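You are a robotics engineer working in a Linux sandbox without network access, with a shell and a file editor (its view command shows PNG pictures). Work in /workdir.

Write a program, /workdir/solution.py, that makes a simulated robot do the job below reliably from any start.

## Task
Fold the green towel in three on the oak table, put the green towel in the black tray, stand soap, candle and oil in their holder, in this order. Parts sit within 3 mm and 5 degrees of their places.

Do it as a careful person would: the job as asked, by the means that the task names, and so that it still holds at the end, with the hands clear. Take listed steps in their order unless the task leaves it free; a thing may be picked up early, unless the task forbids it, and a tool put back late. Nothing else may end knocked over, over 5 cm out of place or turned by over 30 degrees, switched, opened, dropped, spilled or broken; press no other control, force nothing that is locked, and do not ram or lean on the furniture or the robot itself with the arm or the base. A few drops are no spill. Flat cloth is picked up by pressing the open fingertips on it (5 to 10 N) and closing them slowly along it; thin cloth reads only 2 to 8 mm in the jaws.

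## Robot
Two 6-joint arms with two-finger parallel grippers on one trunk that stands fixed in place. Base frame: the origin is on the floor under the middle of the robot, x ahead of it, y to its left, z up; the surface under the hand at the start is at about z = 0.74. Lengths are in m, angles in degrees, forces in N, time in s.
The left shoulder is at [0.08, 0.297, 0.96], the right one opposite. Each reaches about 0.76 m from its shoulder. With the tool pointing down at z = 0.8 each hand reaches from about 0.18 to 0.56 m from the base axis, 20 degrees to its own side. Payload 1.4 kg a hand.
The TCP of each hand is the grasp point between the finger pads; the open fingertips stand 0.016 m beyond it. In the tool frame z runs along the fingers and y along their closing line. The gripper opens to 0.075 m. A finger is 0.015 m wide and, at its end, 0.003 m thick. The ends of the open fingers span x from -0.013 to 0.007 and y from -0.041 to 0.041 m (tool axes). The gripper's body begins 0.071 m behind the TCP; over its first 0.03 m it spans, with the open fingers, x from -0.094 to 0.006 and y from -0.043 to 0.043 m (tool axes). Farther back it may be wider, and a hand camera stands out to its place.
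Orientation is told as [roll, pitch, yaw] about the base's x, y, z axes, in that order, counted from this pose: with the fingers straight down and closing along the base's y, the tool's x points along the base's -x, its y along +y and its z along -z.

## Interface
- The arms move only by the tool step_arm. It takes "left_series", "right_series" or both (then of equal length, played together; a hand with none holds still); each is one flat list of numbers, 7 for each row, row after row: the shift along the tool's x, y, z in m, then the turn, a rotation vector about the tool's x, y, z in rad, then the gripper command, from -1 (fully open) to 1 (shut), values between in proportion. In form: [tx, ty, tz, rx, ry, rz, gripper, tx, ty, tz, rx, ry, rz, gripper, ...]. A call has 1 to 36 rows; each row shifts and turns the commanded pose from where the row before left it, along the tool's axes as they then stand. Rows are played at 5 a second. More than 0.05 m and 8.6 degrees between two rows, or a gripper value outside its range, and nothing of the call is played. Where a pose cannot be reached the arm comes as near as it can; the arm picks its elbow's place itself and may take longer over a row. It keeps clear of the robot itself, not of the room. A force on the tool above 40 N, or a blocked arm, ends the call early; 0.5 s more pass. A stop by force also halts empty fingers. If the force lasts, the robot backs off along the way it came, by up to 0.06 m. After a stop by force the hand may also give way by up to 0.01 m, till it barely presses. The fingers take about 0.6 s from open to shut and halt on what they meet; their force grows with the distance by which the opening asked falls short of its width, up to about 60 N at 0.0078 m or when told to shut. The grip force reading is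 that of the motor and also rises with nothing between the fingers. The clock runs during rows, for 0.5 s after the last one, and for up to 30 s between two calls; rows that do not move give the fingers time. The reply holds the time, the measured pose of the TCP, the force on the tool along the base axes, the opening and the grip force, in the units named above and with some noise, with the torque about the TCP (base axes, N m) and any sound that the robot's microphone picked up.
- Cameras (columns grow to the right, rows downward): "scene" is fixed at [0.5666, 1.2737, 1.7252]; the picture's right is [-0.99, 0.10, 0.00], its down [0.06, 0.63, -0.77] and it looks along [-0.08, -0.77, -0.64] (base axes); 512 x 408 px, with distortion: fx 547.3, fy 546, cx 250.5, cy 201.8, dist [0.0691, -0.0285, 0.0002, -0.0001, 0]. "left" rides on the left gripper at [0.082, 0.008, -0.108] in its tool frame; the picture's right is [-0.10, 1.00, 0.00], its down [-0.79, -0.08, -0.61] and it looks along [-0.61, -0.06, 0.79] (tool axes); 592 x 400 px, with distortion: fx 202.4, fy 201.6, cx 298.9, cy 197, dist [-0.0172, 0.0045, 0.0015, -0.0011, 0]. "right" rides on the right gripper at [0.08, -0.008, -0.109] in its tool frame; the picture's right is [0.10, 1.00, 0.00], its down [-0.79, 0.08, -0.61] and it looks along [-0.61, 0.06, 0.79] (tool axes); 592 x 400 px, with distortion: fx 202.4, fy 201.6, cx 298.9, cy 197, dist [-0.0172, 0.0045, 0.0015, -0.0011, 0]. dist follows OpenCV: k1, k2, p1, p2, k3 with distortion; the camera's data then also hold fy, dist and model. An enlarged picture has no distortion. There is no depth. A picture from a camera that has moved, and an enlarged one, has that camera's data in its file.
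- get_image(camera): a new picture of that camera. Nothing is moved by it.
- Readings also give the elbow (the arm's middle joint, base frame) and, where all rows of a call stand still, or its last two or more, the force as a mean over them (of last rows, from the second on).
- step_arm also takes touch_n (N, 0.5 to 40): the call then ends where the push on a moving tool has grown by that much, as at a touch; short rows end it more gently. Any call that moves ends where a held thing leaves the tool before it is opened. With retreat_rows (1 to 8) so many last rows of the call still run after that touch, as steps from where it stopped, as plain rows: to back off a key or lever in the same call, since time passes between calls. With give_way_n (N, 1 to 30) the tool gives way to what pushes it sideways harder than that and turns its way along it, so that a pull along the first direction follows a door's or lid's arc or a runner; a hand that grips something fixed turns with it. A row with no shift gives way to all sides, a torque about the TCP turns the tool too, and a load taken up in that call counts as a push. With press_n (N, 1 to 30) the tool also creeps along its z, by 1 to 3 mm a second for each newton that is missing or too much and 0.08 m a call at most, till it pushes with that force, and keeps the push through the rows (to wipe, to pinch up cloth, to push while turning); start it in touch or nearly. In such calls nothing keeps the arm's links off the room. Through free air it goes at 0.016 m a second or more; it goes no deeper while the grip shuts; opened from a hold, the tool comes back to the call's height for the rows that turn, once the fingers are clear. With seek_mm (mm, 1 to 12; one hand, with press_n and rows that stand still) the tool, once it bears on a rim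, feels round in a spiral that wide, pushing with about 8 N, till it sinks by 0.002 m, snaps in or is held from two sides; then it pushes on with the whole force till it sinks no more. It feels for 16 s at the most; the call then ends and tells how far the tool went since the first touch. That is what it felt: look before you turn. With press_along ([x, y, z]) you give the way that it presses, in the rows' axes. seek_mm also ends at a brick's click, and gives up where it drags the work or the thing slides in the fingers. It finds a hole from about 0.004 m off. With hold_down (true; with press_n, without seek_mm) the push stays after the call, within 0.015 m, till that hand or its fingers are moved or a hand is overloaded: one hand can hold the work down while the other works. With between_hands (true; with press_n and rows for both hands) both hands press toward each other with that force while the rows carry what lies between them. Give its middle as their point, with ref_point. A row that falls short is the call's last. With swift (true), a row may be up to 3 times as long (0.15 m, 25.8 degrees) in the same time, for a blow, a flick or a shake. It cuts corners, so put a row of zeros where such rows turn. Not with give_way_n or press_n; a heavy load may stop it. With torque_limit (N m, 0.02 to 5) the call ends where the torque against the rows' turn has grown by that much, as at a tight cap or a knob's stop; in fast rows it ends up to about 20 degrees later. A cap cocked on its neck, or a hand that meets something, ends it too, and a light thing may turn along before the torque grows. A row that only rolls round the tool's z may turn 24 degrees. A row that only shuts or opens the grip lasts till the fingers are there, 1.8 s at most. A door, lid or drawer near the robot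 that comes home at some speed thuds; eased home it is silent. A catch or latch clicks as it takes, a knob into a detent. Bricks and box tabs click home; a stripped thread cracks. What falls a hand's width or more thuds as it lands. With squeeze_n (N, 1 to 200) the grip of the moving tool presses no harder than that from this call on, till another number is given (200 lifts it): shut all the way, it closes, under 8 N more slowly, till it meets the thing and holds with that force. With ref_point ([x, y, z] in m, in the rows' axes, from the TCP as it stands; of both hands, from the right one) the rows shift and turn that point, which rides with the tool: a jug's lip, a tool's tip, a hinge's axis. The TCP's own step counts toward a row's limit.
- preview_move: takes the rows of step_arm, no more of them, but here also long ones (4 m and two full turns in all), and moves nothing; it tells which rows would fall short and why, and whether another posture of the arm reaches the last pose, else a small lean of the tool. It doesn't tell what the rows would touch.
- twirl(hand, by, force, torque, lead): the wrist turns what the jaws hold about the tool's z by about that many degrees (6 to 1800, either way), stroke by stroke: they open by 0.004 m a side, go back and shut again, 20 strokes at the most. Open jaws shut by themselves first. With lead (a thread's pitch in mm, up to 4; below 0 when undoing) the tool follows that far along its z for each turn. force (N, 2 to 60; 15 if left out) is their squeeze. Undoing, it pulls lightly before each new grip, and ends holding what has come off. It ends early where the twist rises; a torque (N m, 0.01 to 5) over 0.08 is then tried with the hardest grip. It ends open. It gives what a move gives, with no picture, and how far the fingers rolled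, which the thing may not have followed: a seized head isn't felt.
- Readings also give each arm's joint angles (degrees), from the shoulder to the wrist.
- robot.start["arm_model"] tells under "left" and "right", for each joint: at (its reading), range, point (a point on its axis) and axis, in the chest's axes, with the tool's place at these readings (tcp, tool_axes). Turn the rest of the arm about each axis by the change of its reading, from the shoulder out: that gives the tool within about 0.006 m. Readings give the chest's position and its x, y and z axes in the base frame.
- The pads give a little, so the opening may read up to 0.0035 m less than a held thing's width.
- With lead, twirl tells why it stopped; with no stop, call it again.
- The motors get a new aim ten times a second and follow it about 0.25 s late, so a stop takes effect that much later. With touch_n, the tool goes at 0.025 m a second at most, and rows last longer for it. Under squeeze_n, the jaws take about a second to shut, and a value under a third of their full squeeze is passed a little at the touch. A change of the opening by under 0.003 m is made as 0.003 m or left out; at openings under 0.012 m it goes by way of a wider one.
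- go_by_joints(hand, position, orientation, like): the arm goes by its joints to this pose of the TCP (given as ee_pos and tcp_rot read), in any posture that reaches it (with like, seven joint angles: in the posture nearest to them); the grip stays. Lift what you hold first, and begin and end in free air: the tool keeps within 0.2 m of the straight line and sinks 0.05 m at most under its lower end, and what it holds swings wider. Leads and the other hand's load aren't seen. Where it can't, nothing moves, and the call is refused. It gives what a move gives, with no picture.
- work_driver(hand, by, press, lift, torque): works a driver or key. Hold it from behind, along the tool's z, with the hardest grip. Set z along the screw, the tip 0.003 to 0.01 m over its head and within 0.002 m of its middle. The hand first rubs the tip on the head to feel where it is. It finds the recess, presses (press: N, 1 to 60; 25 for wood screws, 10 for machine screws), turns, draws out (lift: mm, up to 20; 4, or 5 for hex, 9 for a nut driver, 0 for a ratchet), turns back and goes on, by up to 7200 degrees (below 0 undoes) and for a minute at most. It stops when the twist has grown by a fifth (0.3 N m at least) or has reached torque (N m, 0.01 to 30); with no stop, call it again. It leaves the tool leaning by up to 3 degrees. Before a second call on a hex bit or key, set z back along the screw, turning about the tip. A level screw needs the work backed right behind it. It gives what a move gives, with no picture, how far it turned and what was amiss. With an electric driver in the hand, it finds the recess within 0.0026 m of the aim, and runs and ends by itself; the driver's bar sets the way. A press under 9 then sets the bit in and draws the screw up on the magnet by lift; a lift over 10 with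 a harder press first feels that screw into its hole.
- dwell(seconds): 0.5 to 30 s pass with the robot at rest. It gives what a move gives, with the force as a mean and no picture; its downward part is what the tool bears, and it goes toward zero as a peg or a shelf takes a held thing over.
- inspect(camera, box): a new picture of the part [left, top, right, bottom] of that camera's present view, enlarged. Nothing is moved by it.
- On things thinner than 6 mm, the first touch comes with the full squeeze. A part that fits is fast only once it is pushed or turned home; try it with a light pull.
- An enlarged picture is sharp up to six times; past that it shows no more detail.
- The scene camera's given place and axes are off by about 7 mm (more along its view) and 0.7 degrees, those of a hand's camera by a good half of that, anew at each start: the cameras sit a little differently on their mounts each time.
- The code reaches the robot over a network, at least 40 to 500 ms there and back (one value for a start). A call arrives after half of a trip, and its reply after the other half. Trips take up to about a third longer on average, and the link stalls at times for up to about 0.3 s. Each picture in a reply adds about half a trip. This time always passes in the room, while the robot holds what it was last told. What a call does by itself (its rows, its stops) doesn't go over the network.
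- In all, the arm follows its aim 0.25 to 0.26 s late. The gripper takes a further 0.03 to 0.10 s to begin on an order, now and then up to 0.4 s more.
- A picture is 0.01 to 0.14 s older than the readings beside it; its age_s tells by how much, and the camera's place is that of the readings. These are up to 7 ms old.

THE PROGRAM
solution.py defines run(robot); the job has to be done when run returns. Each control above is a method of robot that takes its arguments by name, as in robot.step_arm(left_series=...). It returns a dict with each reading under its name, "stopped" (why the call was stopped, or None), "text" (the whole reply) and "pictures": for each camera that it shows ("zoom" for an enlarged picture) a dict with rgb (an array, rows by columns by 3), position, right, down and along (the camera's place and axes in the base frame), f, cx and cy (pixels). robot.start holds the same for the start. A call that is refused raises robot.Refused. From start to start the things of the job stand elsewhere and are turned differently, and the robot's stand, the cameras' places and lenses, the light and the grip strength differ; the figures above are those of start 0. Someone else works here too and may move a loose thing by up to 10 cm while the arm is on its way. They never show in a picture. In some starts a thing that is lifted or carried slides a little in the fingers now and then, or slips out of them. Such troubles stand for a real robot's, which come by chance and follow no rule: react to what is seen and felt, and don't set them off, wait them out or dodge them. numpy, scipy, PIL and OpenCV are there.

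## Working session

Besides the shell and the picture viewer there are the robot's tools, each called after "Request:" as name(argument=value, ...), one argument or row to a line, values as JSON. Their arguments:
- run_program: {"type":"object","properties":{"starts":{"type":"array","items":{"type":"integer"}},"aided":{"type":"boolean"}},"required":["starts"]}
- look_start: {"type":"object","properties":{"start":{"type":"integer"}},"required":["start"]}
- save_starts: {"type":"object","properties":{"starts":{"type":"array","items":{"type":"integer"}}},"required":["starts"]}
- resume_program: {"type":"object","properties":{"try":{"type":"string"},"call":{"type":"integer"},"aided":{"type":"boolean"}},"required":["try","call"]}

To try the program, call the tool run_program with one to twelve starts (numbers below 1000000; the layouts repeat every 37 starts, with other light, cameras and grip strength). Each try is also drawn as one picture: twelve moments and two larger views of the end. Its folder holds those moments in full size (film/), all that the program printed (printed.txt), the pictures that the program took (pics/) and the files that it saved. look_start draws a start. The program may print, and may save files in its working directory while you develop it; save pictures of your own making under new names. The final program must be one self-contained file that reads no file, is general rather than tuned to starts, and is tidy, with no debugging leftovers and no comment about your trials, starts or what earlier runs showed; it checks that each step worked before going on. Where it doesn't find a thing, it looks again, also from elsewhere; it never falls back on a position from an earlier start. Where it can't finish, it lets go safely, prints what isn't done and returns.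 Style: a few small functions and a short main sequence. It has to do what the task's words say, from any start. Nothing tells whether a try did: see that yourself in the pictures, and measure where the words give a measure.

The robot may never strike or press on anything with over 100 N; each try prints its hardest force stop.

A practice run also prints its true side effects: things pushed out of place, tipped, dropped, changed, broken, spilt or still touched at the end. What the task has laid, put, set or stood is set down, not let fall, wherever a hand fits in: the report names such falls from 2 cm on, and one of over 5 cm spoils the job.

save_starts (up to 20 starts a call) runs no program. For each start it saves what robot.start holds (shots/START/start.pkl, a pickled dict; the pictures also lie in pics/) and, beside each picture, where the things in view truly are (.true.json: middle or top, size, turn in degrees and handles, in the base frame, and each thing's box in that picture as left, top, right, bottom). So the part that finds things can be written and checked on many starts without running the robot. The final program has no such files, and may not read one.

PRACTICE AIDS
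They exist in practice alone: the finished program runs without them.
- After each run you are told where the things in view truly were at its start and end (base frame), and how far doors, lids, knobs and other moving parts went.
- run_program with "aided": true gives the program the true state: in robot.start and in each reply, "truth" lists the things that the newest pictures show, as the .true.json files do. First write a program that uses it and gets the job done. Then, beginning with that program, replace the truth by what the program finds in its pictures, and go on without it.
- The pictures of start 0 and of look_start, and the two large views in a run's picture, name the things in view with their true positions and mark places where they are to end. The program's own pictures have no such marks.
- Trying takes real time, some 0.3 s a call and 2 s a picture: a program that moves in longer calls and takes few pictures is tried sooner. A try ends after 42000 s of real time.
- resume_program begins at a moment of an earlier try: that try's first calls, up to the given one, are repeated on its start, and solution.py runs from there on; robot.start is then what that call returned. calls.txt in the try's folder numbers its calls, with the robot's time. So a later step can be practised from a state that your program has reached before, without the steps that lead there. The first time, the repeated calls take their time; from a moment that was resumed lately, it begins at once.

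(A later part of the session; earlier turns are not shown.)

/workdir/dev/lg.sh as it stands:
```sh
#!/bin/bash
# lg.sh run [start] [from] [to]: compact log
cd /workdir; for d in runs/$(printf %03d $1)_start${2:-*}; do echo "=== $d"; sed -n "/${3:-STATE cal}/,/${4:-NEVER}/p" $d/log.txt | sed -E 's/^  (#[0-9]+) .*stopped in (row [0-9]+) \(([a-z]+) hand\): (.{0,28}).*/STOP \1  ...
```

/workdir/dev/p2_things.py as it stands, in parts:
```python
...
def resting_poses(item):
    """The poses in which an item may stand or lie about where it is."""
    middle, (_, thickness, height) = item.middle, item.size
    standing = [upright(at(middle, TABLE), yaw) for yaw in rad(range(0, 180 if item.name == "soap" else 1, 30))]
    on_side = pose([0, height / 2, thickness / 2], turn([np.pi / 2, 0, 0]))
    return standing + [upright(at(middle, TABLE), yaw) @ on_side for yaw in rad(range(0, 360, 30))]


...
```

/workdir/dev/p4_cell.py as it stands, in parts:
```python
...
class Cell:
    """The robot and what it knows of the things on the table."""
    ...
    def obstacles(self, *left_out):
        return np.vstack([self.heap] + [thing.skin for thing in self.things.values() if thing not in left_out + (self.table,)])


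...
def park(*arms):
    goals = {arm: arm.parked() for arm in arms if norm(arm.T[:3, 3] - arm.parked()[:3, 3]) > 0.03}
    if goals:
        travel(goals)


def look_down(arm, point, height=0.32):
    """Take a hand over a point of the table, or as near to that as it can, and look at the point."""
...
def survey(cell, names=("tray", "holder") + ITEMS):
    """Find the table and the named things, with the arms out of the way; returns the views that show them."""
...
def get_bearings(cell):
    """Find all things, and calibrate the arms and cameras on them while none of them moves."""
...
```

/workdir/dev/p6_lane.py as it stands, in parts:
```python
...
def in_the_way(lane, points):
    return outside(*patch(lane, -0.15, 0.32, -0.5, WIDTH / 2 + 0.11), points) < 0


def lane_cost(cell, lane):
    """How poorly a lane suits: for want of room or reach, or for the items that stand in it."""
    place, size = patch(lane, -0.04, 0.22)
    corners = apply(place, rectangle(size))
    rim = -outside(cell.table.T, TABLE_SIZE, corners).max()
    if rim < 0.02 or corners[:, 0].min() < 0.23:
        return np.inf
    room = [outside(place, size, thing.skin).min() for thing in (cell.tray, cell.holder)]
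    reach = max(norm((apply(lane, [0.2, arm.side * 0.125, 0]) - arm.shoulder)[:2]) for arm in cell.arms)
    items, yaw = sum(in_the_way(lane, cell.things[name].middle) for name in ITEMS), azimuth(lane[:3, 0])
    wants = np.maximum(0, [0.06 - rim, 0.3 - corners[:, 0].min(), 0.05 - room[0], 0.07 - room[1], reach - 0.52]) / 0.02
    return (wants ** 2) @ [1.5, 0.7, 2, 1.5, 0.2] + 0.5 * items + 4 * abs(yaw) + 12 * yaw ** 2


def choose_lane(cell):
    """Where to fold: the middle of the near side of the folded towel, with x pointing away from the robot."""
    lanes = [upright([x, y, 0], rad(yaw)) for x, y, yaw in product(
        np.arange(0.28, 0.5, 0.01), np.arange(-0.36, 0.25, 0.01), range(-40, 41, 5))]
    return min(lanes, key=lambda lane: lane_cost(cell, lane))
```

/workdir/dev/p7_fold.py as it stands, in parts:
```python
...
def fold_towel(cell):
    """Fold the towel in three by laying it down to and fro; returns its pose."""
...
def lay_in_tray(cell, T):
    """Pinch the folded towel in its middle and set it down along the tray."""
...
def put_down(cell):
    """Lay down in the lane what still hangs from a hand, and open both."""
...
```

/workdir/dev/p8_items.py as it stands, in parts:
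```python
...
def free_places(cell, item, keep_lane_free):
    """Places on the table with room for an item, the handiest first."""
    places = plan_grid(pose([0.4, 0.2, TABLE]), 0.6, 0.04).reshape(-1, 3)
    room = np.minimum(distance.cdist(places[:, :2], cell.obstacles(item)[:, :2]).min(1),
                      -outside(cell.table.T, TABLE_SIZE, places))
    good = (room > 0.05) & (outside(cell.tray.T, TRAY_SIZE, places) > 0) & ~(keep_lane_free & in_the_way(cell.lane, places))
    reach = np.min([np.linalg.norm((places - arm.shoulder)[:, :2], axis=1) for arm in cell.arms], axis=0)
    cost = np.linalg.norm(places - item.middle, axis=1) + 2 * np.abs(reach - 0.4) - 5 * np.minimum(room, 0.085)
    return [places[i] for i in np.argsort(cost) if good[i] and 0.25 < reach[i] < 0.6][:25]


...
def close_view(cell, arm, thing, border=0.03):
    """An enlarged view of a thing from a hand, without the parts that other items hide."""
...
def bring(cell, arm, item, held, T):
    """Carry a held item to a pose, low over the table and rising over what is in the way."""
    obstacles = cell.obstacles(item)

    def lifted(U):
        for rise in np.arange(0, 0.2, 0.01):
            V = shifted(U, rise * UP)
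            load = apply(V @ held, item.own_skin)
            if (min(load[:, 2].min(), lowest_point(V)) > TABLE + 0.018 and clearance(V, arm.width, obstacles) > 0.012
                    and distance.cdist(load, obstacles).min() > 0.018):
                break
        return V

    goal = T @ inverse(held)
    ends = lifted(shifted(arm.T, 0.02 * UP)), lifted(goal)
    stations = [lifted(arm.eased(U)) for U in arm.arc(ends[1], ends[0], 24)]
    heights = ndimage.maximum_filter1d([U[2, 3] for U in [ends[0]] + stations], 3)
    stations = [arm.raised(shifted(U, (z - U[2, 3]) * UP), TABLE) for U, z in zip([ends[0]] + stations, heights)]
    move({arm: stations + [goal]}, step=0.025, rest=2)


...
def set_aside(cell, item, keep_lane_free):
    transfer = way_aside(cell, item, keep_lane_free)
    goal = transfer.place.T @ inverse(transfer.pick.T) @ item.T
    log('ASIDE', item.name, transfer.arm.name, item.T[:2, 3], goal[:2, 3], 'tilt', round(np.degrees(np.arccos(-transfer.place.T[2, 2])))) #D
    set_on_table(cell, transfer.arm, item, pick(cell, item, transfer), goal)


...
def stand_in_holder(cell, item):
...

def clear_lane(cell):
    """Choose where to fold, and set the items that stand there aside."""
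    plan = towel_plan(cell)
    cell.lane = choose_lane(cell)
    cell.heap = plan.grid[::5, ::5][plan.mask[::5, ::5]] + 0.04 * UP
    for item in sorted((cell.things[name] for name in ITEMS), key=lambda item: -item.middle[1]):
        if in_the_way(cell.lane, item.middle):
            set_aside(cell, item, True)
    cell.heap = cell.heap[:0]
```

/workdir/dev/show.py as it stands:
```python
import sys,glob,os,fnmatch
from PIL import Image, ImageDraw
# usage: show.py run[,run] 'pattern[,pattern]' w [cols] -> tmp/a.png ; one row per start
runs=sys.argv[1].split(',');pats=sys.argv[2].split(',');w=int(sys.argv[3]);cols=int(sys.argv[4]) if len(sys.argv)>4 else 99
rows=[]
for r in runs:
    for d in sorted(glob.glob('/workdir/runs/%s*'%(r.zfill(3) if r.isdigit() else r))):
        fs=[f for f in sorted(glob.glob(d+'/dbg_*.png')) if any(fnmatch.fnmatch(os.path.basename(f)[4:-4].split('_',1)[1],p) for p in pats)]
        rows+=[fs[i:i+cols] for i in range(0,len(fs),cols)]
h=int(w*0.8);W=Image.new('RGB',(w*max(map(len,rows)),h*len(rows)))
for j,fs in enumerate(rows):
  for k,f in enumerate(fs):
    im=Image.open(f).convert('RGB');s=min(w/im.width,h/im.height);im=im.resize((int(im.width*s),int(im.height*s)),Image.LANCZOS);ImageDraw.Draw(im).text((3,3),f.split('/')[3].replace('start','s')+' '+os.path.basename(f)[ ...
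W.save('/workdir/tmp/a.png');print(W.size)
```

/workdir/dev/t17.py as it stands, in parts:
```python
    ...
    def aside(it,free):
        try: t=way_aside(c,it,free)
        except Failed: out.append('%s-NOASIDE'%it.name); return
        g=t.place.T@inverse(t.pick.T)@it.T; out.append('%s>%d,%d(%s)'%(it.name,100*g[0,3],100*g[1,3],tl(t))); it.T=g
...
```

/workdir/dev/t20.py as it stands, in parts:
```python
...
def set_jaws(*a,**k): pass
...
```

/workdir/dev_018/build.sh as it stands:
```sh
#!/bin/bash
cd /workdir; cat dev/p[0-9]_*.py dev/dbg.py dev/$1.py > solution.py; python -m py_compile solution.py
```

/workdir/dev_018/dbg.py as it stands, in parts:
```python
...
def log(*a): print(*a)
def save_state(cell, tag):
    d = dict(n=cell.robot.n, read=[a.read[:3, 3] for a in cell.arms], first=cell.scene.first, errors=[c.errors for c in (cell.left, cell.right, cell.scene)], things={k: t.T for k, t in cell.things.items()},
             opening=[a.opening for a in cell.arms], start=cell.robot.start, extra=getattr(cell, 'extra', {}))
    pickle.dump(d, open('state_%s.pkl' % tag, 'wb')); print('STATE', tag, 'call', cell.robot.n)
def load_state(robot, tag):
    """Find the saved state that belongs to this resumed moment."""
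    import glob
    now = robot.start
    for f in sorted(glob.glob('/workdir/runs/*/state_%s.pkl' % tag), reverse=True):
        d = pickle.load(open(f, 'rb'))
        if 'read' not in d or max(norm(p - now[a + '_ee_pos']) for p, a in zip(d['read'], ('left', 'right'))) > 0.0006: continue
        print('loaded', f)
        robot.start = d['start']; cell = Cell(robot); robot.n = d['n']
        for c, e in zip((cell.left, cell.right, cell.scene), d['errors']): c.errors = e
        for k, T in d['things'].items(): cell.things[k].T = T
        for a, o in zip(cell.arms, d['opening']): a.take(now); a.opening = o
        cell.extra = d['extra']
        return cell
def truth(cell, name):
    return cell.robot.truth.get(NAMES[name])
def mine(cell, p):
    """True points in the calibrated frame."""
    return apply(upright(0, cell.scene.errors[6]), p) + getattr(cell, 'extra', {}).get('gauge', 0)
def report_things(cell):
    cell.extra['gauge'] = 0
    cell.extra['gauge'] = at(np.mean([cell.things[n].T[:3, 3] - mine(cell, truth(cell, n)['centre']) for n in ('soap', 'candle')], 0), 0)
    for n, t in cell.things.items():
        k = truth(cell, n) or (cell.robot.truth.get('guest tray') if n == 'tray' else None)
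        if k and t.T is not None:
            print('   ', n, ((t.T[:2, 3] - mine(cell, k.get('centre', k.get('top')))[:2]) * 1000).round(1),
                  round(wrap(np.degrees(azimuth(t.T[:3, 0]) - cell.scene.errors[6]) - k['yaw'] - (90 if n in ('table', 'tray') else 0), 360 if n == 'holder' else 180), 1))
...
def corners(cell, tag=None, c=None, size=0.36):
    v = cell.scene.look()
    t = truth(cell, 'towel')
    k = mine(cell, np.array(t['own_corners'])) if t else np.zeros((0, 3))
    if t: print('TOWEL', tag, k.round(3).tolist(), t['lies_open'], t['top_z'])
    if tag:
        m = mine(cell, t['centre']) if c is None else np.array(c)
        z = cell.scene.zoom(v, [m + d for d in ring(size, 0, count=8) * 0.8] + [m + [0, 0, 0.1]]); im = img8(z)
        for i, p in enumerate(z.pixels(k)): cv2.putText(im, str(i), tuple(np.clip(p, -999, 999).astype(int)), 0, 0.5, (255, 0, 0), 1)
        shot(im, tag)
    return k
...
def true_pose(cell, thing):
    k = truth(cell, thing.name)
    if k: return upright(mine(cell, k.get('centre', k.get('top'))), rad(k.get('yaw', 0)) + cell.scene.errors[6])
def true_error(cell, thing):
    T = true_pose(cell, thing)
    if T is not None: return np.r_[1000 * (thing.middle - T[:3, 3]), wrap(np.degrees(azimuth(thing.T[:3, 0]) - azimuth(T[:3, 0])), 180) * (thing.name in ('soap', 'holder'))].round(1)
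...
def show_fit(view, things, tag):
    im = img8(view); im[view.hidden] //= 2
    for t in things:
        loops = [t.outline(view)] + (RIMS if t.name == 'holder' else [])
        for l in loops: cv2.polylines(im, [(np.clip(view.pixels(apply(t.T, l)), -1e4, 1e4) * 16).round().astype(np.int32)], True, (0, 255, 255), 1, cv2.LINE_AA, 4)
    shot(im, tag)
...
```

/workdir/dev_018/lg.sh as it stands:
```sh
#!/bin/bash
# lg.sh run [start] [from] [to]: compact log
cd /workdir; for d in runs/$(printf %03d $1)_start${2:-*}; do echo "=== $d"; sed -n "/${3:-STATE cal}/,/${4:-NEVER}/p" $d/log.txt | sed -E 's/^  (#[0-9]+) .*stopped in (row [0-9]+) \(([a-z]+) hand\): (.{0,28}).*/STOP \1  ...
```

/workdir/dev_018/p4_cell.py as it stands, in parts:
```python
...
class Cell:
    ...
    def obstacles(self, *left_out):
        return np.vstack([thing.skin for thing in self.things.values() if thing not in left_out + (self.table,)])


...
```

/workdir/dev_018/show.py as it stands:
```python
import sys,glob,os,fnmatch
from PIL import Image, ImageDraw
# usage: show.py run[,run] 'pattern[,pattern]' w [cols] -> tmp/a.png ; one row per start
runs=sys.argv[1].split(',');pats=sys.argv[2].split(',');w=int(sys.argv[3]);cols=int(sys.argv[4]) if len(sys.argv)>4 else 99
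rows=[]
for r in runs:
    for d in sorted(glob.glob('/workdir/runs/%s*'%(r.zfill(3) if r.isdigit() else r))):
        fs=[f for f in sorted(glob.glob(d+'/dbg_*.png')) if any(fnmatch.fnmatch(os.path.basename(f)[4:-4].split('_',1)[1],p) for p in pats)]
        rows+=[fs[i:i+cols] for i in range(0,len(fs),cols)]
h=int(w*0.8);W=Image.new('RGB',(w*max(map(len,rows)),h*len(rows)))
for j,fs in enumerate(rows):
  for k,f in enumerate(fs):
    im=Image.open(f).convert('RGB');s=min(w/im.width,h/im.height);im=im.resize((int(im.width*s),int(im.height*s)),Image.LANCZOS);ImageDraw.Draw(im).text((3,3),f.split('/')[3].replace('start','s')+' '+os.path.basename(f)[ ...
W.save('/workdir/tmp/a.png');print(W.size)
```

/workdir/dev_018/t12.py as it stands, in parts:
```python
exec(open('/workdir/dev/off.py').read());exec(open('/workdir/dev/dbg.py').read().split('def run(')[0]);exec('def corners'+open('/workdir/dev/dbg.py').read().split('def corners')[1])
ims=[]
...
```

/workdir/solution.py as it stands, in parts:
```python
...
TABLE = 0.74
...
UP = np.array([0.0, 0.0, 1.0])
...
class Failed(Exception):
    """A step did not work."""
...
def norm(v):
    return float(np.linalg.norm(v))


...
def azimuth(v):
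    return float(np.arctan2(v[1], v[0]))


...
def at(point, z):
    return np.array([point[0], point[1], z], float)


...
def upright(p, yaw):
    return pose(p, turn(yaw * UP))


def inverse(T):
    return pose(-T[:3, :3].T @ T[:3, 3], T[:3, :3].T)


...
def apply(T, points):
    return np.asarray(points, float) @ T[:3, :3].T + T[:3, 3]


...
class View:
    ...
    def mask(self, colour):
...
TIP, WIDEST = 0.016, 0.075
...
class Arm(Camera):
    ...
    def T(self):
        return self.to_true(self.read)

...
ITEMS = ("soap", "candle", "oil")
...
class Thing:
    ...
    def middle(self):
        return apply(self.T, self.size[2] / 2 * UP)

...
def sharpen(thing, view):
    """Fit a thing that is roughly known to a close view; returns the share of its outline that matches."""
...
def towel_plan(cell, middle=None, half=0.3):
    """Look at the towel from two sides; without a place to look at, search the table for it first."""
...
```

```bash
cd /workdir && python - <<'E'
p='dev/p4_cell.py'; s=open(p).read()
s=s.replace("np.vstack([self.heap] + [thing.skin","np.vstack([thing.skin"); open(p,'w').write(s)
p='dev/p8_items.py'; s=open(p).read()
s=s.replace("distance.cdist(places[:, :2], cell.obstacles(item)[:, :2])","distance.cdist(places[:, :2], np.vstack([cell.obstacles(item), cell.heap])[:, :2])")
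s=s.replace('''    obstacles = cell.obstacles(item)

    def lifted''','''    obstacles = np.vstack([cell.obstacles(item), cell.heap])

    def lifted''')
a=s.index("def clear_lane")
s=s[:a]+'''def examine(cell, item):
    """See from close by whether an item stands or has fallen over, and how."""
    arm = min(cell.arms, key=lambda arm: norm(item.middle - arm.shoulder))
    look_down(arm, item.middle, 0.2)
    view, fits = close_view(cell, arm, item, 0.06), []
    for item.T in resting_poses(item):
        fits.append((sharpen(item, view) + 0.1 * item.T[2, 2], item.T))
    item.T = max(fits, key=lambda entry: entry[0])[1]; show_fit(view, [item], 'examine'); log('examine', item.name, sorted(round(f[0], 2) for f in fits)[-4:], item.T[2, 2].round(1), true_error(cell, item)) #D


def find_loose_items(cell, closely):
    """Find the items that are not seated yet; after trouble, also the holder, and the items from close by."""
    loose = [cell.things[name] for name in ITEMS if cell.things[name] not in cell.seated]
    survey(cell, ["holder"] * (closely and not cell.seated) + [item.name for item in loose])
    for item in loose if closely else ():
        examine(cell, item)
'''
open(p,'w').write(s)
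p='dev/p6_lane.py'; s=open(p).read()
s=s.replace("corners[:, 0].min() < 0.23","corners[:, 0].min() < 0.275"); open(p,'w').write(s)
E
cat > dev/p9_main.py <<'E'


# ---------------------------------------------------------------- the job

def clear_lane(cell, again):
    """Choose where to fold, and set the items that stand there aside."""
    if again:
        find_loose_items(cell, True)
    plan = towel_plan(cell)
    cell.lane, cell.heap = choose_lane(cell), plan.grid[::6, ::6][plan.mask[::6, ::6]] + 0.04 * UP
    log('LANE', cell.lane[:2, 3], round(np.degrees(azimuth(cell.lane[:3, 0])))) #D
    for item in sorted((cell.things[name] for name in ITEMS), key=lambda item: -item.middle[1]):
        if in_the_way(cell.lane, item.middle):
            set_aside(cell, item, True)
    cell.heap = cell.heap[:0]


def do_towel(cell, again):
    try:
        lay_in_tray(cell, fold_towel(cell))
    except Failed:
        put_down(cell)
        raise


def do_item(name):
    def step(cell, again):
        find_loose_items(cell, again)
        stand_in_holder(cell, cell.things[name])
    return step


def persist(cell, step, tries):
    """Try a step till it works; between the tries the hands are opened and taken away."""
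    for attempt in range(tries):
        try:
            return step(cell, attempt > 0)
        except Failed as trouble:
            log('FAILED', trouble, [x.name for x in traceback.extract_tb(trouble.__traceback__)][1:]); corners(cell, 'fail', [0.45, 0, 0.8], 0.5) #D
            set_jaws(cell.arms, WIDEST, squeeze_n=200)
    raise Failed("it failed too often")
E
python - <<'E'
p='/workdir/dev/dbg.py'; s=open(p).read()
s=s.replace("extra=getattr(cell, 'extra', {}))","extra=getattr(cell, 'extra', {}), lane=cell.lane, seated={i.name: T for i, T in cell.seated.items()})")
s=s.replace("        cell.extra = d['extra']\n","        cell.extra, cell.lane, cell.seated = d['extra'], d.get('lane'), {cell.things[n]: T for n, T in d.get('seated', {}).items()}\n")
s=s.replace("    pickle.dump(d, open('state_%s.pkl' % tag, 'wb'))","    pickle.dump(d, open('state_%s.pkl' % tag, 'wb')); pickle.dump(d, open('state_%s.%d.pkl' % (tag, cell.robot.n), 'wb'))")
s=s.replace("glob.glob('/workdir/runs/*/state_%s.pkl' % tag)","glob.glob('/workdir/runs/*/state_%s.*pkl' % tag)")
s=s.replace("    if t: print('TOWEL', tag, k.round(3).tolist(), t['lies_open'], t['top_z'])\n","")
s=s.replace("        m = mine(cell, t['centre']) if c is None else np.array(c)","        m = np.array(c)")
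s=s.replace("    if k: return upright(","    if k and 'gauge' in cell.extra: return upright(")
s+='''def grips(cell):
    if 'truth' not in cell.robot.start: return ''
    k = corners(cell); out = []
    for a in cell.arms:
        d = np.linalg.norm(k - a.tip, axis=1); out.append('%s:c%d@%d' % (a.name[0], d.argmin(), 1000 * d.min()))
    return ' '.join(out)
def pack_truth(cell):
    t = truth(cell, 'towel')
    if not t: return ''
    k = mine(cell, np.array(t['own_corners'])); lo = k[np.argsort(k[:, 2])[:2]]; e = lo[0] - lo[1]; F = upright(at(lo.mean(0), TABLE), azimuth(e))
    k = apply(inverse(F), k[np.argsort(k[:, 2])]); k[:, 1] = abs(k[:, 1])
    return (1000 * k).round().astype(int).tolist(), t['lies_open'], t['top_z']
def dump(cell, tag, view, thing):
    with open('views.pkl', 'ab') as f:
        pickle.dump(dict(tag=tag, name=thing.name, rgb=(np.clip(view.rgb, 0, 1) * 255).astype(np.uint8), T=view.T, f=view.f, c=view.c, hidden=np.packbits(view.hidden), hand=view.hand, things={k: t.T for k, t in cell.things.items()}, true=true_pose(cell, thing), raw=truth(cell, thing.name)), f)
'''
open(p,'w').write(s)
E
cat > dev/x8.py <<'E'
def experiment(robot):
    cell = Cell(robot); cell.extra = {}
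    get_bearings(cell)
    if 'truth' in robot.start: report_things(cell)
    save_state(cell, 'cal')
    persist(cell, clear_lane, 3); save_state(cell, 'clear')
    attempt(persist, cell, do_towel, 2); save_state(cell, 'items')
    for n in ITEMS: attempt(persist, cell, do_item(n), 3)
    park(*cell.arms)
E
dev/build.sh x8 && python -m pyflakes solution.py 2>/dev/null | head; python - <<'E'
import ast,builtins
src=open('/workdir/solution.py').read(); t=ast.parse(src)
names={n.id for n in ast.walk(t) if isinstance(n,ast.Name) and isinstance(n.ctx,ast.Load)}
defs={n.id for n in ast.walk(t) if isinstance(n,ast.Name) and isinstance(n.ctx,ast.Store)}|{n.name for n in ast.walk(t) if isinstance(n,(ast.FunctionDef,ast.ClassDef))}|{a.arg for a in ast.walk(t) if isinstance(a,ast.arg)}|{(a.asname or a.name) for a in ast.walk(t) if isinstance(a,ast.alias)}|{h.name for h in ast.walk(t) if isinstance(h,ast.ExceptHandler)}
print(names-defs-set(dir(builtins)))
E
grep -n "cell.other\|\[view\]" solution.py; python dev/t20.py | grep -v '8/0 16/0 16/0 [04]/0 {}'
```

```text
set()
775:        return (view.pixels(apply(view.source.hand_pose(view), FINGERTIPS)) - tips[view]).ravel() if view in tips else []
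779:                                                 for thing, middle in blots[view] if middle is not None])]
785:            for thing, points, found, normals, strength in matches[view]])
20 [ 0.36 -0.04] -10 8/-14 16/0 16/0 0/0 {}
21 [0.34 0.11] 0 12/0 16/0 16/0 20/0 {}
29 [0.33 0.16] 0 20/0 16/0 16/0 32/0 {}
```

Request:
run_program(
  starts=[28,24,19,12,0,13,4,23],
  aided=true,
)

```text
start 28: the program ran to its end; ended at 460 s after 249 calls; force stops 0; side effects: none; picture: runs/020_start28/film.png
truly, at the start (base frame, m): green towel middle [0.514, -0.077, 0.768], its own corners [[0.439, 0.024, 0.748], [0.53, -0.015, 0.743], [0.614, -0.188, 0.743], [0.525, -0.015, 0.761]], 18% lying open; guest tray top [0.5, -0.436, 0.745], turned -100.0 degrees; stone holder middle [0.47, 0.228, 0.755], turned 43.0 degrees; guest soap middle [0.278, 0.403, 0.77], turned -136.0 degrees; votive candle middle [0.387, 0.372, 0.767], turned -126.0 degrees; bath oil middle [0.314, 0.278, 0.782], turned 146.0 degrees; black tray middle [0.5, -0.436, 0.751], turned -100.0 degrees
truly, at the end (base frame, m): green towel middle [0.526, -0.063, 0.754], its own corners [[0.303, -0.078, 0.743], [0.514, -0.077, 0.743], [0.536, 0.065, 0.767], [0.528, -0.211, 0.79]], 40% lying open; oak table top [0.535, -0.08, 0.74], turned 90.0 degrees; guest tray top [0.5, -0.436, 0.745], turned -100.0 degrees; stone holder middle [0.47, 0.228, 0.755], turned 43.0 degrees; guest soap middle [0.446, 0.254, 0.786], turned -137.0 degrees; votive candle middle [0.464, 0.193, 0.783], turned -155.0 degrees; bath oil middle [0.508, 0.234, 0.798], turned 161.0 degrees

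start 24: the program ran to its end; ended at 472 s after 298 calls; force stops 0; side effects: none; picture: runs/020_start24/film.png
truly, at the start (base frame, m): green towel middle [0.46, 0.047, 0.766], its own corners [[0.345, 0.109, 0.748], [0.44, 0.112, 0.743], [0.586, -0.03, 0.743], [0.456, 0.113, 0.747]], 20% lying open; oak table top [0.485, 0.07, 0.74], turned 90.0 degrees; guest tray top [0.352, -0.344, 0.745], turned -95.0 degrees; stone holder middle [0.45, 0.545, 0.755], turned 66.0 degrees; guest soap middle [0.367, 0.377, 0.77], turned -162.0 degrees; votive candle middle [0.289, 0.521, 0.767], turned 123.0 degrees; bath oil middle [0.2, 0.476, 0.782], turned 176.0 degrees; black tray middle [0.352, -0.344, 0.751], turned -95.0 degrees
truly, at the end (base frame, m): green towel middle [0.522, -0.014, 0.754], its own corners [[0.308, -0.034, 0.743], [0.383, 0.049, 0.754], [0.524, 0.104, 0.743], [0.532, -0.172, 0.75]], 41% lying open; oak table top [0.485, 0.07, 0.74], turned 90.0 degrees; guest tray top [0.352, -0.344, 0.745], turned -95.0 degrees; stone holder middle [0.45, 0.545, 0.755], turned 66.0 degrees; guest soap middle [0.418, 0.56, 0.786], turned -114.0 degrees; votive candle middle [0.458, 0.511, 0.783], turned 66.0 degrees; bath oil middle [0.483, 0.567, 0.798], turned -110.0 degrees

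start 19: the program ran to its end; ended at 390 s after 308 calls; force stops 0; side effects: none; picture: runs/020_start19/film.png
truly, at the start (base frame, m): green towel middle [0.542, 0.024, 0.771], its own corners [[0.433, 0.098, 0.744], [0.535, 0.091, 0.743], [0.67, -0.049, 0.743], [0.543, 0.086, 0.761]], 18% lying open; oak table top [0.535, 0.02, 0.74], turned 90.0 degrees; guest tray top [0.411, -0.373, 0.745], turned -69.0 degrees; stone holder middle [0.498, 0.36, 0.755], turned 26.0 degrees; guest soap middle [0.306, 0.487, 0.77], turned 32.0 degrees; votive candle middle [0.403, 0.526, 0.767], turned 161.0 degrees; bath oil middle [0.297, 0.278, 0.782], turned 68.0 degrees
truly, at the end (base frame, m): green towel middle [0.543, 0.022, 0.771], its own corners [[0.434, 0.098, 0.745], [0.535, 0.091, 0.743], [0.67, -0.049, 0.743], [0.55, 0.061, 0.753]], 18% lying open; guest tray top [0.411, -0.373, 0.745], turned -69.0 degrees; stone holder middle [0.498, 0.36, 0.755], turned 26.0 degrees; guest soap middle [0.483, 0.392, 0.786], turned 25.0 degrees; votive candle middle [0.583, 0.071, 0.763], turned 106.0 degrees; bath oil middle [0.315, 0.273, 0.756], turned 89.0 degrees

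start 12: the program ran to its end; ended at 397 s after 208 calls; force stops 0; side effects: none; picture: runs/020_start12/film.png
truly, at the start (base frame, m): green towel middle [0.524, -0.047, 0.769], its own corners [[0.459, 0.063, 0.743], [0.543, -0.007, 0.743], [0.587, -0.179, 0.743], [0.603, -0.001, 0.744]], 19% lying open; oak table top [0.535, -0.08, 0.74], turned 90.0 degrees; guest tray top [0.466, -0.406, 0.745], turned -83.0 degrees; stone holder middle [0.476, 0.332, 0.755], turned -138.0 degrees; guest soap middle [0.291, 0.345, 0.77], turned 80.0 degrees; votive candle middle [0.333, 0.243, 0.767], turned -171.0 degrees; bath oil middle [0.349, 0.348, 0.782], turned 150.0 degrees
truly, at the end (base frame, m): green towel middle [0.444, -0.02, 0.768], its own corners [[0.548, 0.058, 0.743], [0.41, 0.044, 0.743], [0.357, -0.074, 0.801], [0.328, -0.048, 0.743]], 18% lying open; oak table top [0.535, -0.08, 0.74], turned 90.0 degrees; guest tray top [0.466, -0.406, 0.745], turned -83.0 degrees; stone holder middle [0.476, 0.332, 0.755], turned -138.0 degrees; guest soap middle [0.501, 0.306, 0.786], turned 42.0 degrees; votive candle middle [0.484, 0.366, 0.783], turned -65.0 degrees; bath oil middle [0.439, 0.325, 0.798], turned 179.0 degrees

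start 0: the program ran to its end; ended at 691 s after 404 calls; force stops 0; side effects: none; picture: runs/020_start0/film.png
truly, at the start (base frame, m): green towel middle [0.533, 0.028, 0.769], its own corners [[0.424, 0.092, 0.748], [0.53, 0.086, 0.743], [0.664, -0.047, 0.743], [0.528, 0.089, 0.75]], 19% lying open; oak table top [0.585, -0.03, 0.74], turned 90.0 degrees; guest tray top [0.512, -0.304, 0.745], turned -101.0 degrees; stone holder middle [0.608, 0.337, 0.755], turned -162.0 degrees; guest soap middle [0.3, 0.351, 0.77], turned -65.0 degrees; votive candle middle [0.37, 0.362, 0.767], turned -71.0 degrees; bath oil middle [0.349, 0.174, 0.782], turned -77.0 degrees; black tray middle [0.512, -0.304, 0.751], turned -101.0 degrees
truly, at the end (base frame, m): green towel middle [0.435, -0.018, 0.769], its own corners [[0.378, 0.025, 0.743], [0.429, -0.051, 0.808], [0.442, 0.023, 0.743], [0.389, -0.03, 0.743]], 17% lying open; oak table top [0.585, -0.03, 0.74], turned 90.0 degrees; guest tray top [0.512, -0.304, 0.745], turned -101.0 degrees; stone holder middle [0.608, 0.337, 0.755], turned -162.0 degrees; guest soap middle [0.618, 0.303, 0.786], turned 17.0 degrees; votive candle middle [0.628, 0.365, 0.783], turned -144.0 degrees; bath oil middle [0.571, 0.347, 0.798], turned -74.0 degrees

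start 13: the program ran to its end; ended at 534 s after 286 calls; force stops 0; side effects: none; picture: runs/020_start13/film.png
truly, at the start (base frame, m): green towel middle [0.469, -0.099, 0.765], its own corners [[0.353, -0.045, 0.748], [0.461, -0.045, 0.743], [0.6, -0.169, 0.747], [0.479, -0.032, 0.75]], 22% lying open; oak table top [0.535, -0.08, 0.74], turned 90.0 degrees; guest tray top [0.475, -0.433, 0.745], turned -71.0 degrees; stone holder middle [0.438, 0.415, 0.755], turned 68.0 degrees; guest soap middle [0.455, 0.261, 0.77], turned 58.0 degrees; votive candle middle [0.411, 0.117, 0.767], turned -176.0 degrees; bath oil middle [0.289, 0.164, 0.782], turned 98.0 degrees
truly, at the end (base frame, m): green towel middle [0.508, -0.019, 0.752], its own corners [[0.284, -0.08, 0.746], [0.467, -0.034, 0.743], [0.536, 0.108, 0.774], [0.462, -0.166, 0.743]], 48% lying open; oak table top [0.535, -0.08, 0.74], turned 90.0 degrees; guest tray top [0.475, -0.433, 0.745], turned -71.0 degrees; stone holder middle [0.438, 0.415, 0.755], turned 68.0 degrees; guest soap middle [0.406, 0.429, 0.786], turned 68.0 degrees; votive candle middle [0.447, 0.381, 0.783], turned 143.0 degrees; bath oil middle [0.47, 0.438, 0.798], turned 154.0 degrees

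start 4: the program ran to its end; ended at 337 s after 205 calls; force stops 0; side effects: none; picture: runs/020_start4/film.png
truly, at the start (base frame, m): green towel middle [0.45, -0.233, 0.769], its own corners [[0.353, -0.155, 0.745], [0.444, -0.173, 0.743], [0.565, -0.335, 0.743], [0.446, -0.179, 0.75]], 18% lying open; oak table top [0.485, -0.23, 0.74], turned 90.0 degrees; guest tray top [0.391, -0.51, 0.745], turned -76.0 degrees; stone holder middle [0.61, 0.078, 0.755], turned 145.0 degrees; guest soap middle [0.4, 0.297, 0.77], turned -114.0 degrees; votive candle middle [0.356, 0.04, 0.767], turned -137.0 degrees; bath oil middle [0.227, 0.203, 0.782], turned -74.0 degrees; black pebble middle [0.31, 0.631, 0.748], turned -93.0 degrees; red pebble middle [0.395, 0.638, 0.749], turned -95.0 degrees; candle cup middle [0.48, 0.63, 0.746], turned 90.0 degrees; black tray middle [0.391, -0.51, 0.751], turned -76.0 degrees; grey pebble middle [0.311, 0.774, 0.749], turned -86.0 degrees; candle cup middle [0.48, 0.71, 0.746], turned 90.0 degrees; white pebble middle [0.394, 0.785, 0.748], turned -84.0 degrees
truly, at the end (base frame, m): green towel middle [0.425, -0.151, 0.771], its own corners [[0.37, -0.199, 0.768], [0.377, -0.113, 0.776], [0.334, -0.1, 0.743], [0.408, -0.197, 0.743]], 18% lying open; oak table top [0.485, -0.23, 0.74], turned 90.0 degrees; guest tray top [0.391, -0.51, 0.745], turned -76.0 degrees; stone holder middle [0.61, 0.078, 0.755], turned 145.0 degrees; guest soap middle [0.587, 0.051, 0.791], turned 144.0 degrees; votive candle middle [0.644, 0.079, 0.783], turned -128.0 degrees; bath oil middle [0.594, 0.114, 0.798], turned 23.0 degrees

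start 23: the program ran to its end; ended at 528 s after 251 calls; force stops 0; side effects: none; picture: runs/020_start23/film.png
truly, at the start (base frame, m): green towel middle [0.461, -0.379, 0.766], its own corners [[0.346, -0.325, 0.747], [0.449, -0.325, 0.743], [0.585, -0.444, 0.744], [0.461, -0.332, 0.743]], 21% lying open; oak table top [0.485, -0.33, 0.74], turned 90.0 degrees; guest tray top [0.418, -0.668, 0.745], turned -106.0 degrees; stone holder middle [0.507, -0.05, 0.755], turned -3.0 degrees; guest soap middle [0.317, 0.039, 0.77], turned 68.0 degrees; votive candle middle [0.264, -0.177, 0.767], turned 121.0 degrees; bath oil middle [0.334, -0.046, 0.782], turned 57.0 degrees; black tray middle [0.418, -0.668, 0.751], turned -106.0 degrees
truly, at the end (base frame, m): green towel middle [0.513, -0.285, 0.758], its own corners [[0.358, -0.296, 0.743], [0.392, -0.226, 0.749], [0.483, -0.168, 0.75], [0.481, -0.409, 0.743]], 30% lying open; guest tray top [0.418, -0.668, 0.745], turned -106.0 degrees; stone holder middle [0.507, -0.05, 0.755], turned -3.0 degrees; guest soap middle [0.509, -0.015, 0.786], turned -3.0 degrees; votive candle middle [0.478, -0.069, 0.783], turned 121.0 degrees; bath oil middle [0.539, -0.072, 0.798], turned 58.0 degrees; black pebble middle [0.31, 0.531, 0.748], turned -93.0 degrees
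```

```bash
cd /workdir; X='^pick|^load|^holder|^tap|^SEATED|^PLAN' dev/lg.sh 20 '*' 'STATE cal' 'STATE items' | sed -E "s/\['(do_towel|step)'[^]]*'([a-z_]+)' '([a-z_]+)'\]/[\2 \3]/g"; python dev/show.py 20 'flaps,hang1,open,hang2,first,pack' 190 10
```

```text
=== runs/020_start0
LANE [.34 .04] 0;ASIDE oil left [.354 .173] [.44 .44] tilt 0;PINCH r 0 4.6 tilt 0 twist 0;SPAN l .539 .0 l:c2@31 r:c0@27;SPAN l .501 .0 l:c2@91 r:c0@27;SPAN l .536 3.2 l:c2@28 r:c0@27;PINCH r 0 4.6 tilt 8 twist -45;AB l:c2@44 r:c3@18;FAILED the right hand did not get where it was sent [carry move];PINCH r 0 6.5 tilt 0 twist 0;SPAN l .369 2.7 l:c1@68 r:c3@41;SPAN r .418 .0 l:c1@65 r:c3@137;SPAN r .373 4.1 l:c1@66 r:c3@24;SPAN l .324 3.5 l:c1@40 r:c3@24;SPAN r .476 .0 l:c1@39 r:c3@80;SPAN r .477 .0 l:c1@39 r:c3@81;SPAN r .478 .0 l:c1@39 r:c3@85;SPAN r .476 .0 l:c1@39 r:c3@80;FAILED no opposite corners of the towel were caught [take_short_edge take_diagonal];FAILED persist it failed too often ['persist'];
=== runs/020_start12
LANE [.34 -.02] 0;PINCH r 0 1.8 tilt 4 twist -15;SPAN l .519 4.2 l:c0@54 r:c2@31;PINCH r 0 3.9 tilt 12 twist 0;AB l:c0@55 r:c1@34;STOP #105 row 24 right the held thing left the tool;FAILED a move was stopped: stopped in row 24 (right hand): the held thing left the tool; the commanded pose is now the measured one [lowest_tip hanging_cloth];FAILED persist it failed too often ['persist'];
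=== runs/020_start13
LANE [.34 -.02] 0;ASIDE oil left [.284 .162] [.36 .28] tilt 0;ASIDE candle left [.405 .114] [.56 .24] tilt 10;PINCH r 0 4.0 tilt 0 twist 0;SPAN l .534 .0 l:c2@35 r:c0@28;SPAN l .543 3.2 l:c2@32 r:c0@28;PINCH r 0 5.0 tilt 8 twist 0;AB l:c2@40 r:c3@16;EDGE [None [10 -110 .28]] True;FAILED no edge of the towel lies open [fold_towel change_ends];PINCH r 0 5.0 tilt 0 twist 0;SPAN l .506 3.6 l:c2@23 r:c0@33;PINCH r 0 3.2 tilt 8 twist 0;AB l:c2@26 r:c3@49;EDGE [[-4 64 .39] [-66 -62 .29]] .14;FAILED no edge of the towel lies open [fold_towel change_ends];FAILED persist it failed too often ['persist'];
=== runs/020_start19
LANE [.34 .01] 0;FAILED a corner of the towel is not where it was [lift_heap pinch_tip];FAILED the right hand did not get where it was sent [pinch move];FAILED persist it failed too often ['persist'];
=== runs/020_start23
LANE [.32 -.31] 0;ASIDE candle right [.263 -.177] [.24 -.04] tilt 0;PINCH r 0 4.6 tilt 0 twist 0;SPAN l .483 3.2 l:c2@21 r:c0@36;FAILED no second corner of the towel lies open [fold_towel take_short_edge];PINCH r 0 2.5 tilt 24 twist 0;SPAN l .551 3.2 l:c2@38 r:c0@13;PINCH r 0 .0 tilt 8 twist 0;PINCH r 1 3.7 tilt 8 twist 0;AB l:c2@34 r:c3@18;FAILED the left hand did not get where it was sent [carry move];FAILED persist it failed too often ['persist'];
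=== runs/020_start24
LANE [.34 -.02] 0;PINCH r 0 7.6 tilt 0 twist 0;SPAN l .528 3.7 l:c2@31 r:c0@18;PINCH r 0 4.2 tilt 8 twist 0;AB l:c2@52 r:c3@32;EDGE [None [-22 -32 .3]] True;FAILED no edge of the towel lies open [fold_towel change_ends];PINCH r 0 5.0 tilt 0 twist 0;SPAN l .494 3.6 l:c2@29 r:c0@27;STOP #156 row 5 right the held thing left the tool;PINCH r 0 .0 tilt 8 twist 0;STOP #161 row 13 right the held thing left the tool;PINCH r 1 4.0 tilt 8 twist 0;AB l:c2@33 r:c3@36;EDGE [None None] True;FAILED no edge of the towel lies open [fold_towel change_ends];FAILED persist it failed too often ['persist'];
=== runs/020_start28
LANE [.34 -.07] 0;STOP #71 row 10 right the held thing left the tool;PINCH r 0 3.1 tilt 0 twist 0;SPAN l .533 3.9 l:c2@47 r:c0@25;PINCH r 0 4.9 tilt 8 twist 0;AB l:c2@49 r:c3@35;EDGE [None [-32 -26 .31]] True;FAILED no edge of the towel lies open [fold_towel change_ends];PINCH r 0 5.2 tilt 0 twist 0;SPAN l .497 3.4 l:c2@28 r:c0@32;PINCH r 0 3.1 tilt 8 twist 0;AB l:c2@32 r:c3@34;EDGE [None None] True;FAILED no edge of the towel lies open [fold_towel change_ends];FAILED persist it failed too often ['persist'];
=== runs/020_start4
LANE [.32 -.17] 0;ASIDE candle left [.353 .038] [.4 .12] tilt 0;PINCH r 0 10.3 tilt 0 twist 0;FAILED no towel hangs from the hand [lowest_tip hanging_cloth];FAILED a corner of the towel is not where it was [lift_heap pinch_tip];FAILED persist it failed too often ['persist'];
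(1140, 912)
```

View /workdir/tmp/a.png

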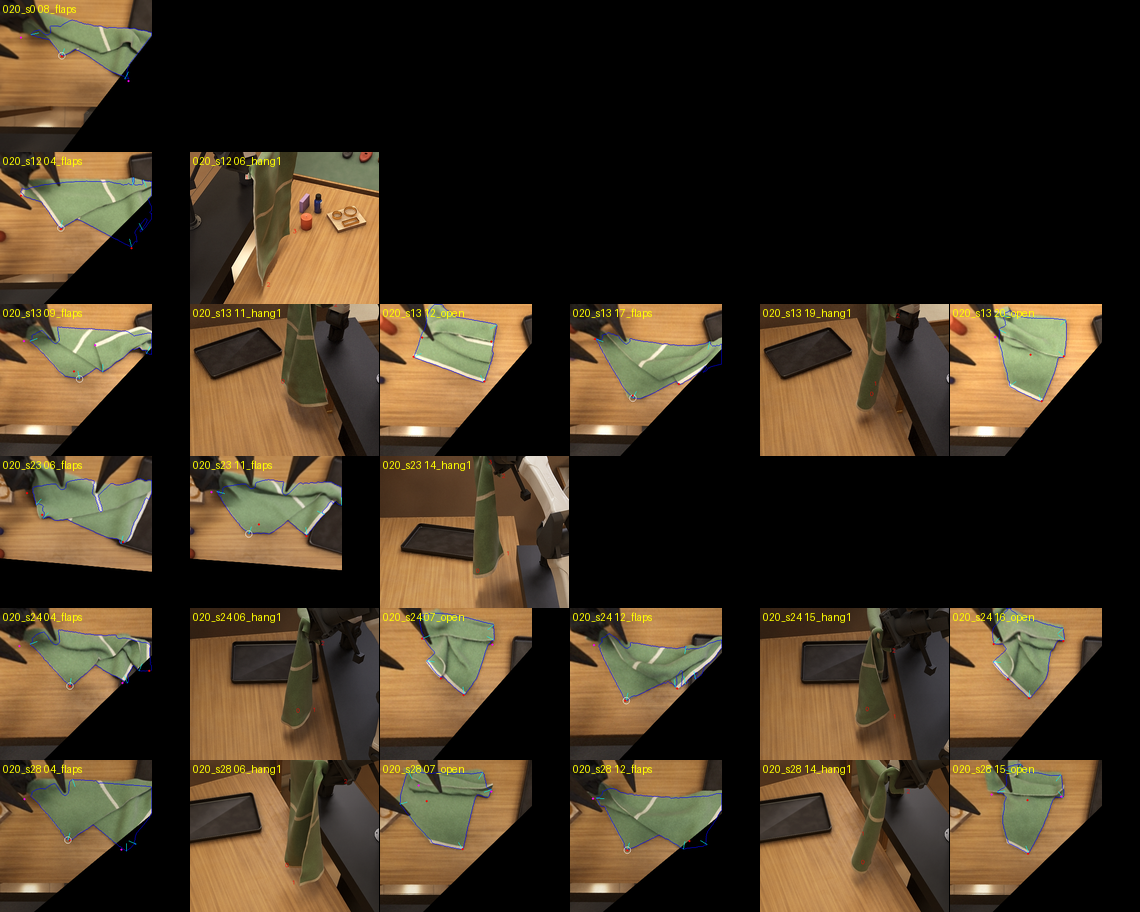

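```bash
cd /workdir && python dev/show.py 020_start28,020_start24,020_start13 'hang1,open' 380 4; for s in 0 23 19; do grep -n -B3 "FAILED the .* hand did not" runs/020_start$s/log.txt | cut -c1-200; done;  grep -n -B7 "FAILED no towel" runs/020_start{4,12}/log.txt | cut -c20-220; grep -B2 "stopped in row" runs/020_start{12,28,24}/log.txt | cut -c10-150
```

```text
(1520, 912)
99-  #145 t=276/534 L19 [0.019 0.529 1.031] w75.1 F[ 1 -2 -2]   
100-  #146 t=280/544 R17 [ 0.388 -0.066  0.795] w3.0 F[-4 -4  4]   
101-  #147 t=283/551 L4 [0.019 0.529 1.031] w75.1 F[0 0 1] R4 [ 0.388 -0.067  0.795] w74.8 F[2 2 0]   
102:FAILED the right hand did not get where it was sent ['do_towel', 'put_down', 'carry', 'move']
118-  #171 t=396/755 R20 [ 0.02  -0.542  1.032] w75.0 F[-1 -2  1]   
119-  #172 t=398/758 L14 [ 0.487 -0.209  0.838] w3.2 F[-3  3  2]   
120-  #173 t=400/762 L4 [ 0.487 -0.208  0.838] w75.0 F[-1  2  0] R4 [ 0.02  -0.542  1.032] w75.0 F[ 0  0 -1]   
121:FAILED the left hand did not get where it was sent ['do_towel', 'put_down', 'carry', 'move']
47-  #83 t=151/155 R20 [0.433 0.081 0.807] w45.9 F[0 0 0]   
48-  #84 t=152/157 R4 [0.433 0.081 0.807] w75.0 F[ 0  0 -1]   
49-  #85 t=154/159 L4 [0.015 0.543 1.03 ] w75.0 F[0 2 1] R4 [0.433 0.081 0.807] w75.0 F[1 0 0]   
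50:FAILED the right hand did not get where it was sent ['do_towel', 'fold_towel', 'take_short_edge', 'lift_heap', 'pinch_tip', 'pinch', 'move']
--
122-  #192 t=269/264 L3 [0.297 0.275 0.784] w31.9 F[ 0  0 -1] {'squeeze_n': 20}  
123-  #193 t=273/269 L15 [0.511 0.37  0.85 ] w31.9 F[-7  2 14]   
124-  #194 t=277/276 L14 [0.329 0.271 0.776] w31.9 F[-1  2  7]   
125:FAILED the left hand did not get where it was sent ['step', 'stand_in_holder', 'set_on_table', 'bring', 'move']
.txt-59-  #88 t=169/267 L19 [0.278 0.1   0.961] w75.1 F[-1  1  0]   
.txt-60-  #90 t=171/276 L5 [0.328 0.158 0.955] w75.1 F[1 1 1]   
.txt-61-  #92 t=173/285 L6 [0.398 0.187 0.957] w75.1 F[-2 -2  0]   
.txt-62-  #95 t=175/294 L4 [0.398 0.187 0.957] w75.1 F[-2 -1  0]   
.txt-63-  #96 t=180/316 L23 [0.017 0.538 1.024] w75.1 F[-2  2  3]   
.txt-64-  #97 t=186/334 R22 [ 0.401 -0.181  0.817] w7.0 F[ 0 -1  1]   
.txt-65-  #98 t=187/339 L4 [0.017 0.538 1.023] w75.1 F[0 1 1] R4 [ 0.4   -0.181  0.816] w75.1 F[0 0 0]   
.txt:66:FAILED no towel hangs from the hand ['do_towel', 'fold_towel', 'take_short_edge', 'take_diagonal', 'take_lowest', 'lowest_tip', 'hanging_cloth']

g.txt-84-  #125 t=286/513 L20 [0.285 0.081 0.978] w75.0 F[ 0  1 -2]   
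g.txt-85-  #127 t=287/519 L5 [0.337 0.142 0.976] w75.0 F[-1  0  0]   
g.txt-86-  #129 t=289/525 L5 [0.413 0.173 0.969] w75.0 F[-3 -1 -1]   
g.txt-87-  #132 t=291/531 L4 [0.413 0.173 0.969] w75.0 F[-2 -1  1]   
g.txt-88-  #133 t=297/546 L24 [0.021 0.559 1.034] w75.0 F[ 0 -1 -2]   
g.txt-89-  #134 t=302/563 R20 [ 0.417 -0.043  0.824] w3.3 F[1 1 2]   
g.txt-90-  #135 t=304/570 L4 [0.021 0.559 1.034] w75.0 F[ 1  0 -2] R4 [ 0.418 -0.044  0.822] w75.0 F[-2 -2  1]   
g.txt:91:FAILED no towel hangs from the hand ['do_towel', 'fold_towel', 'take_short_edge', 'take_diagonal', 'take_lowest', 'lowest_tip', 'hanging_cloth']
start12/log.txt-AB l:c0@55 r:c1@34
start12/log.txt-  #102 t=221/395 L22 [0.275 0.084 1.263] w3.9 F[ 1 -1 -1] R22 [ 0.275 -0.136  1.257] w3.9 F[ 0  1 -2]   
start12/log.txt:  #105 t=227/411 L24 [0.553 0.084 0.852] w3.9 F[ 4 -2  0] R24 [ 0.549 -0.148  0.848] w0.0 F[4 2 1]  stopped in row 24 (right 

start12/log.txt-  #108 t=237/435 L15 [ 0.402 -0.066  0.822] w3.9 F[-7  7  0]   
start12/log.txt-  #109 t=244/446 L4 [ 0.401 -0.067  0.819] w75.0 F[ 1 -1 -1] R4 [ 0.018 -0.547  1.034] w74.7 F[ 0 -1  0]   
start12/log.txt:FAILED a move was stopped: stopped in row 24 (right hand): the held thing left the tool; the commanded pose is now the measur

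start28/log.txt-  #68 t=121/121 R28 [0.425 0.    0.812] w46.0 F[1 1 1]   
start28/log.txt-  #70 t=122/126 R4 [0.424 0.004 0.773] w46.0 F[-2 -2  9]   
start28/log.txt:  #71 t=130/155 R16 [0.428 0.003 0.768] w20.0 F[0 1 4] {'press_n': 7, 'press_along': [-0.016192795952160846, 0.00444593750592

start24/log.txt-  #154 t=299/562 R5 [0.316 0.009 0.77 ] w46.0 F[-1  0  1]   
start24/log.txt-  #155 t=304/576 R16 [0.316 0.012 0.761] w0.0 F[-2 -1  9] {'press_n': 7, 'press_along': [0.1399505157374952, 0.00117536862690
start24/log.txt:  #156 t=306/581 R5 [0.315 0.011 0.775] w0.0 F[0 0 0]  stopped in row 5 (right hand): the held thing left the tool; the comma

start24/log.txt-  #158 t=308/587 R2 [0.323 0.009 0.808] w51.0 F[-1  0 -1]   
start24/log.txt-  #160 t=310/592 R4 [0.321 0.012 0.772] w51.0 F[0 0 0]   
start24/log.txt:  #161 t=315/606 R16 [0.321 0.014 0.763] w10.3 F[1 1 3] {'press_n': 7, 'press_along': [0.13961433953508784, -0.00207636314500

start24/log.txt-  #233 t=400/714 L2 [0.278 0.614 0.782] w70.6 F[-1 -2  0]   
start24/log.txt-  #234 t=403/716 L3 [0.279 0.614 0.781] w45.1 F[-1 -2 -1] {'squeeze_n': 20}  
start24/log.txt:  #235 t=404/717 L15 [0.357 0.59  0.839] w36.4 F[ 0  0 -1]  stopped in row 6 (left hand): the held thing left the tool; the c
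start24/log.txt:FAILED a move was stopped: stopped in row 6 (left hand): the held thing left the tool; the commanded pose is now the measured
```

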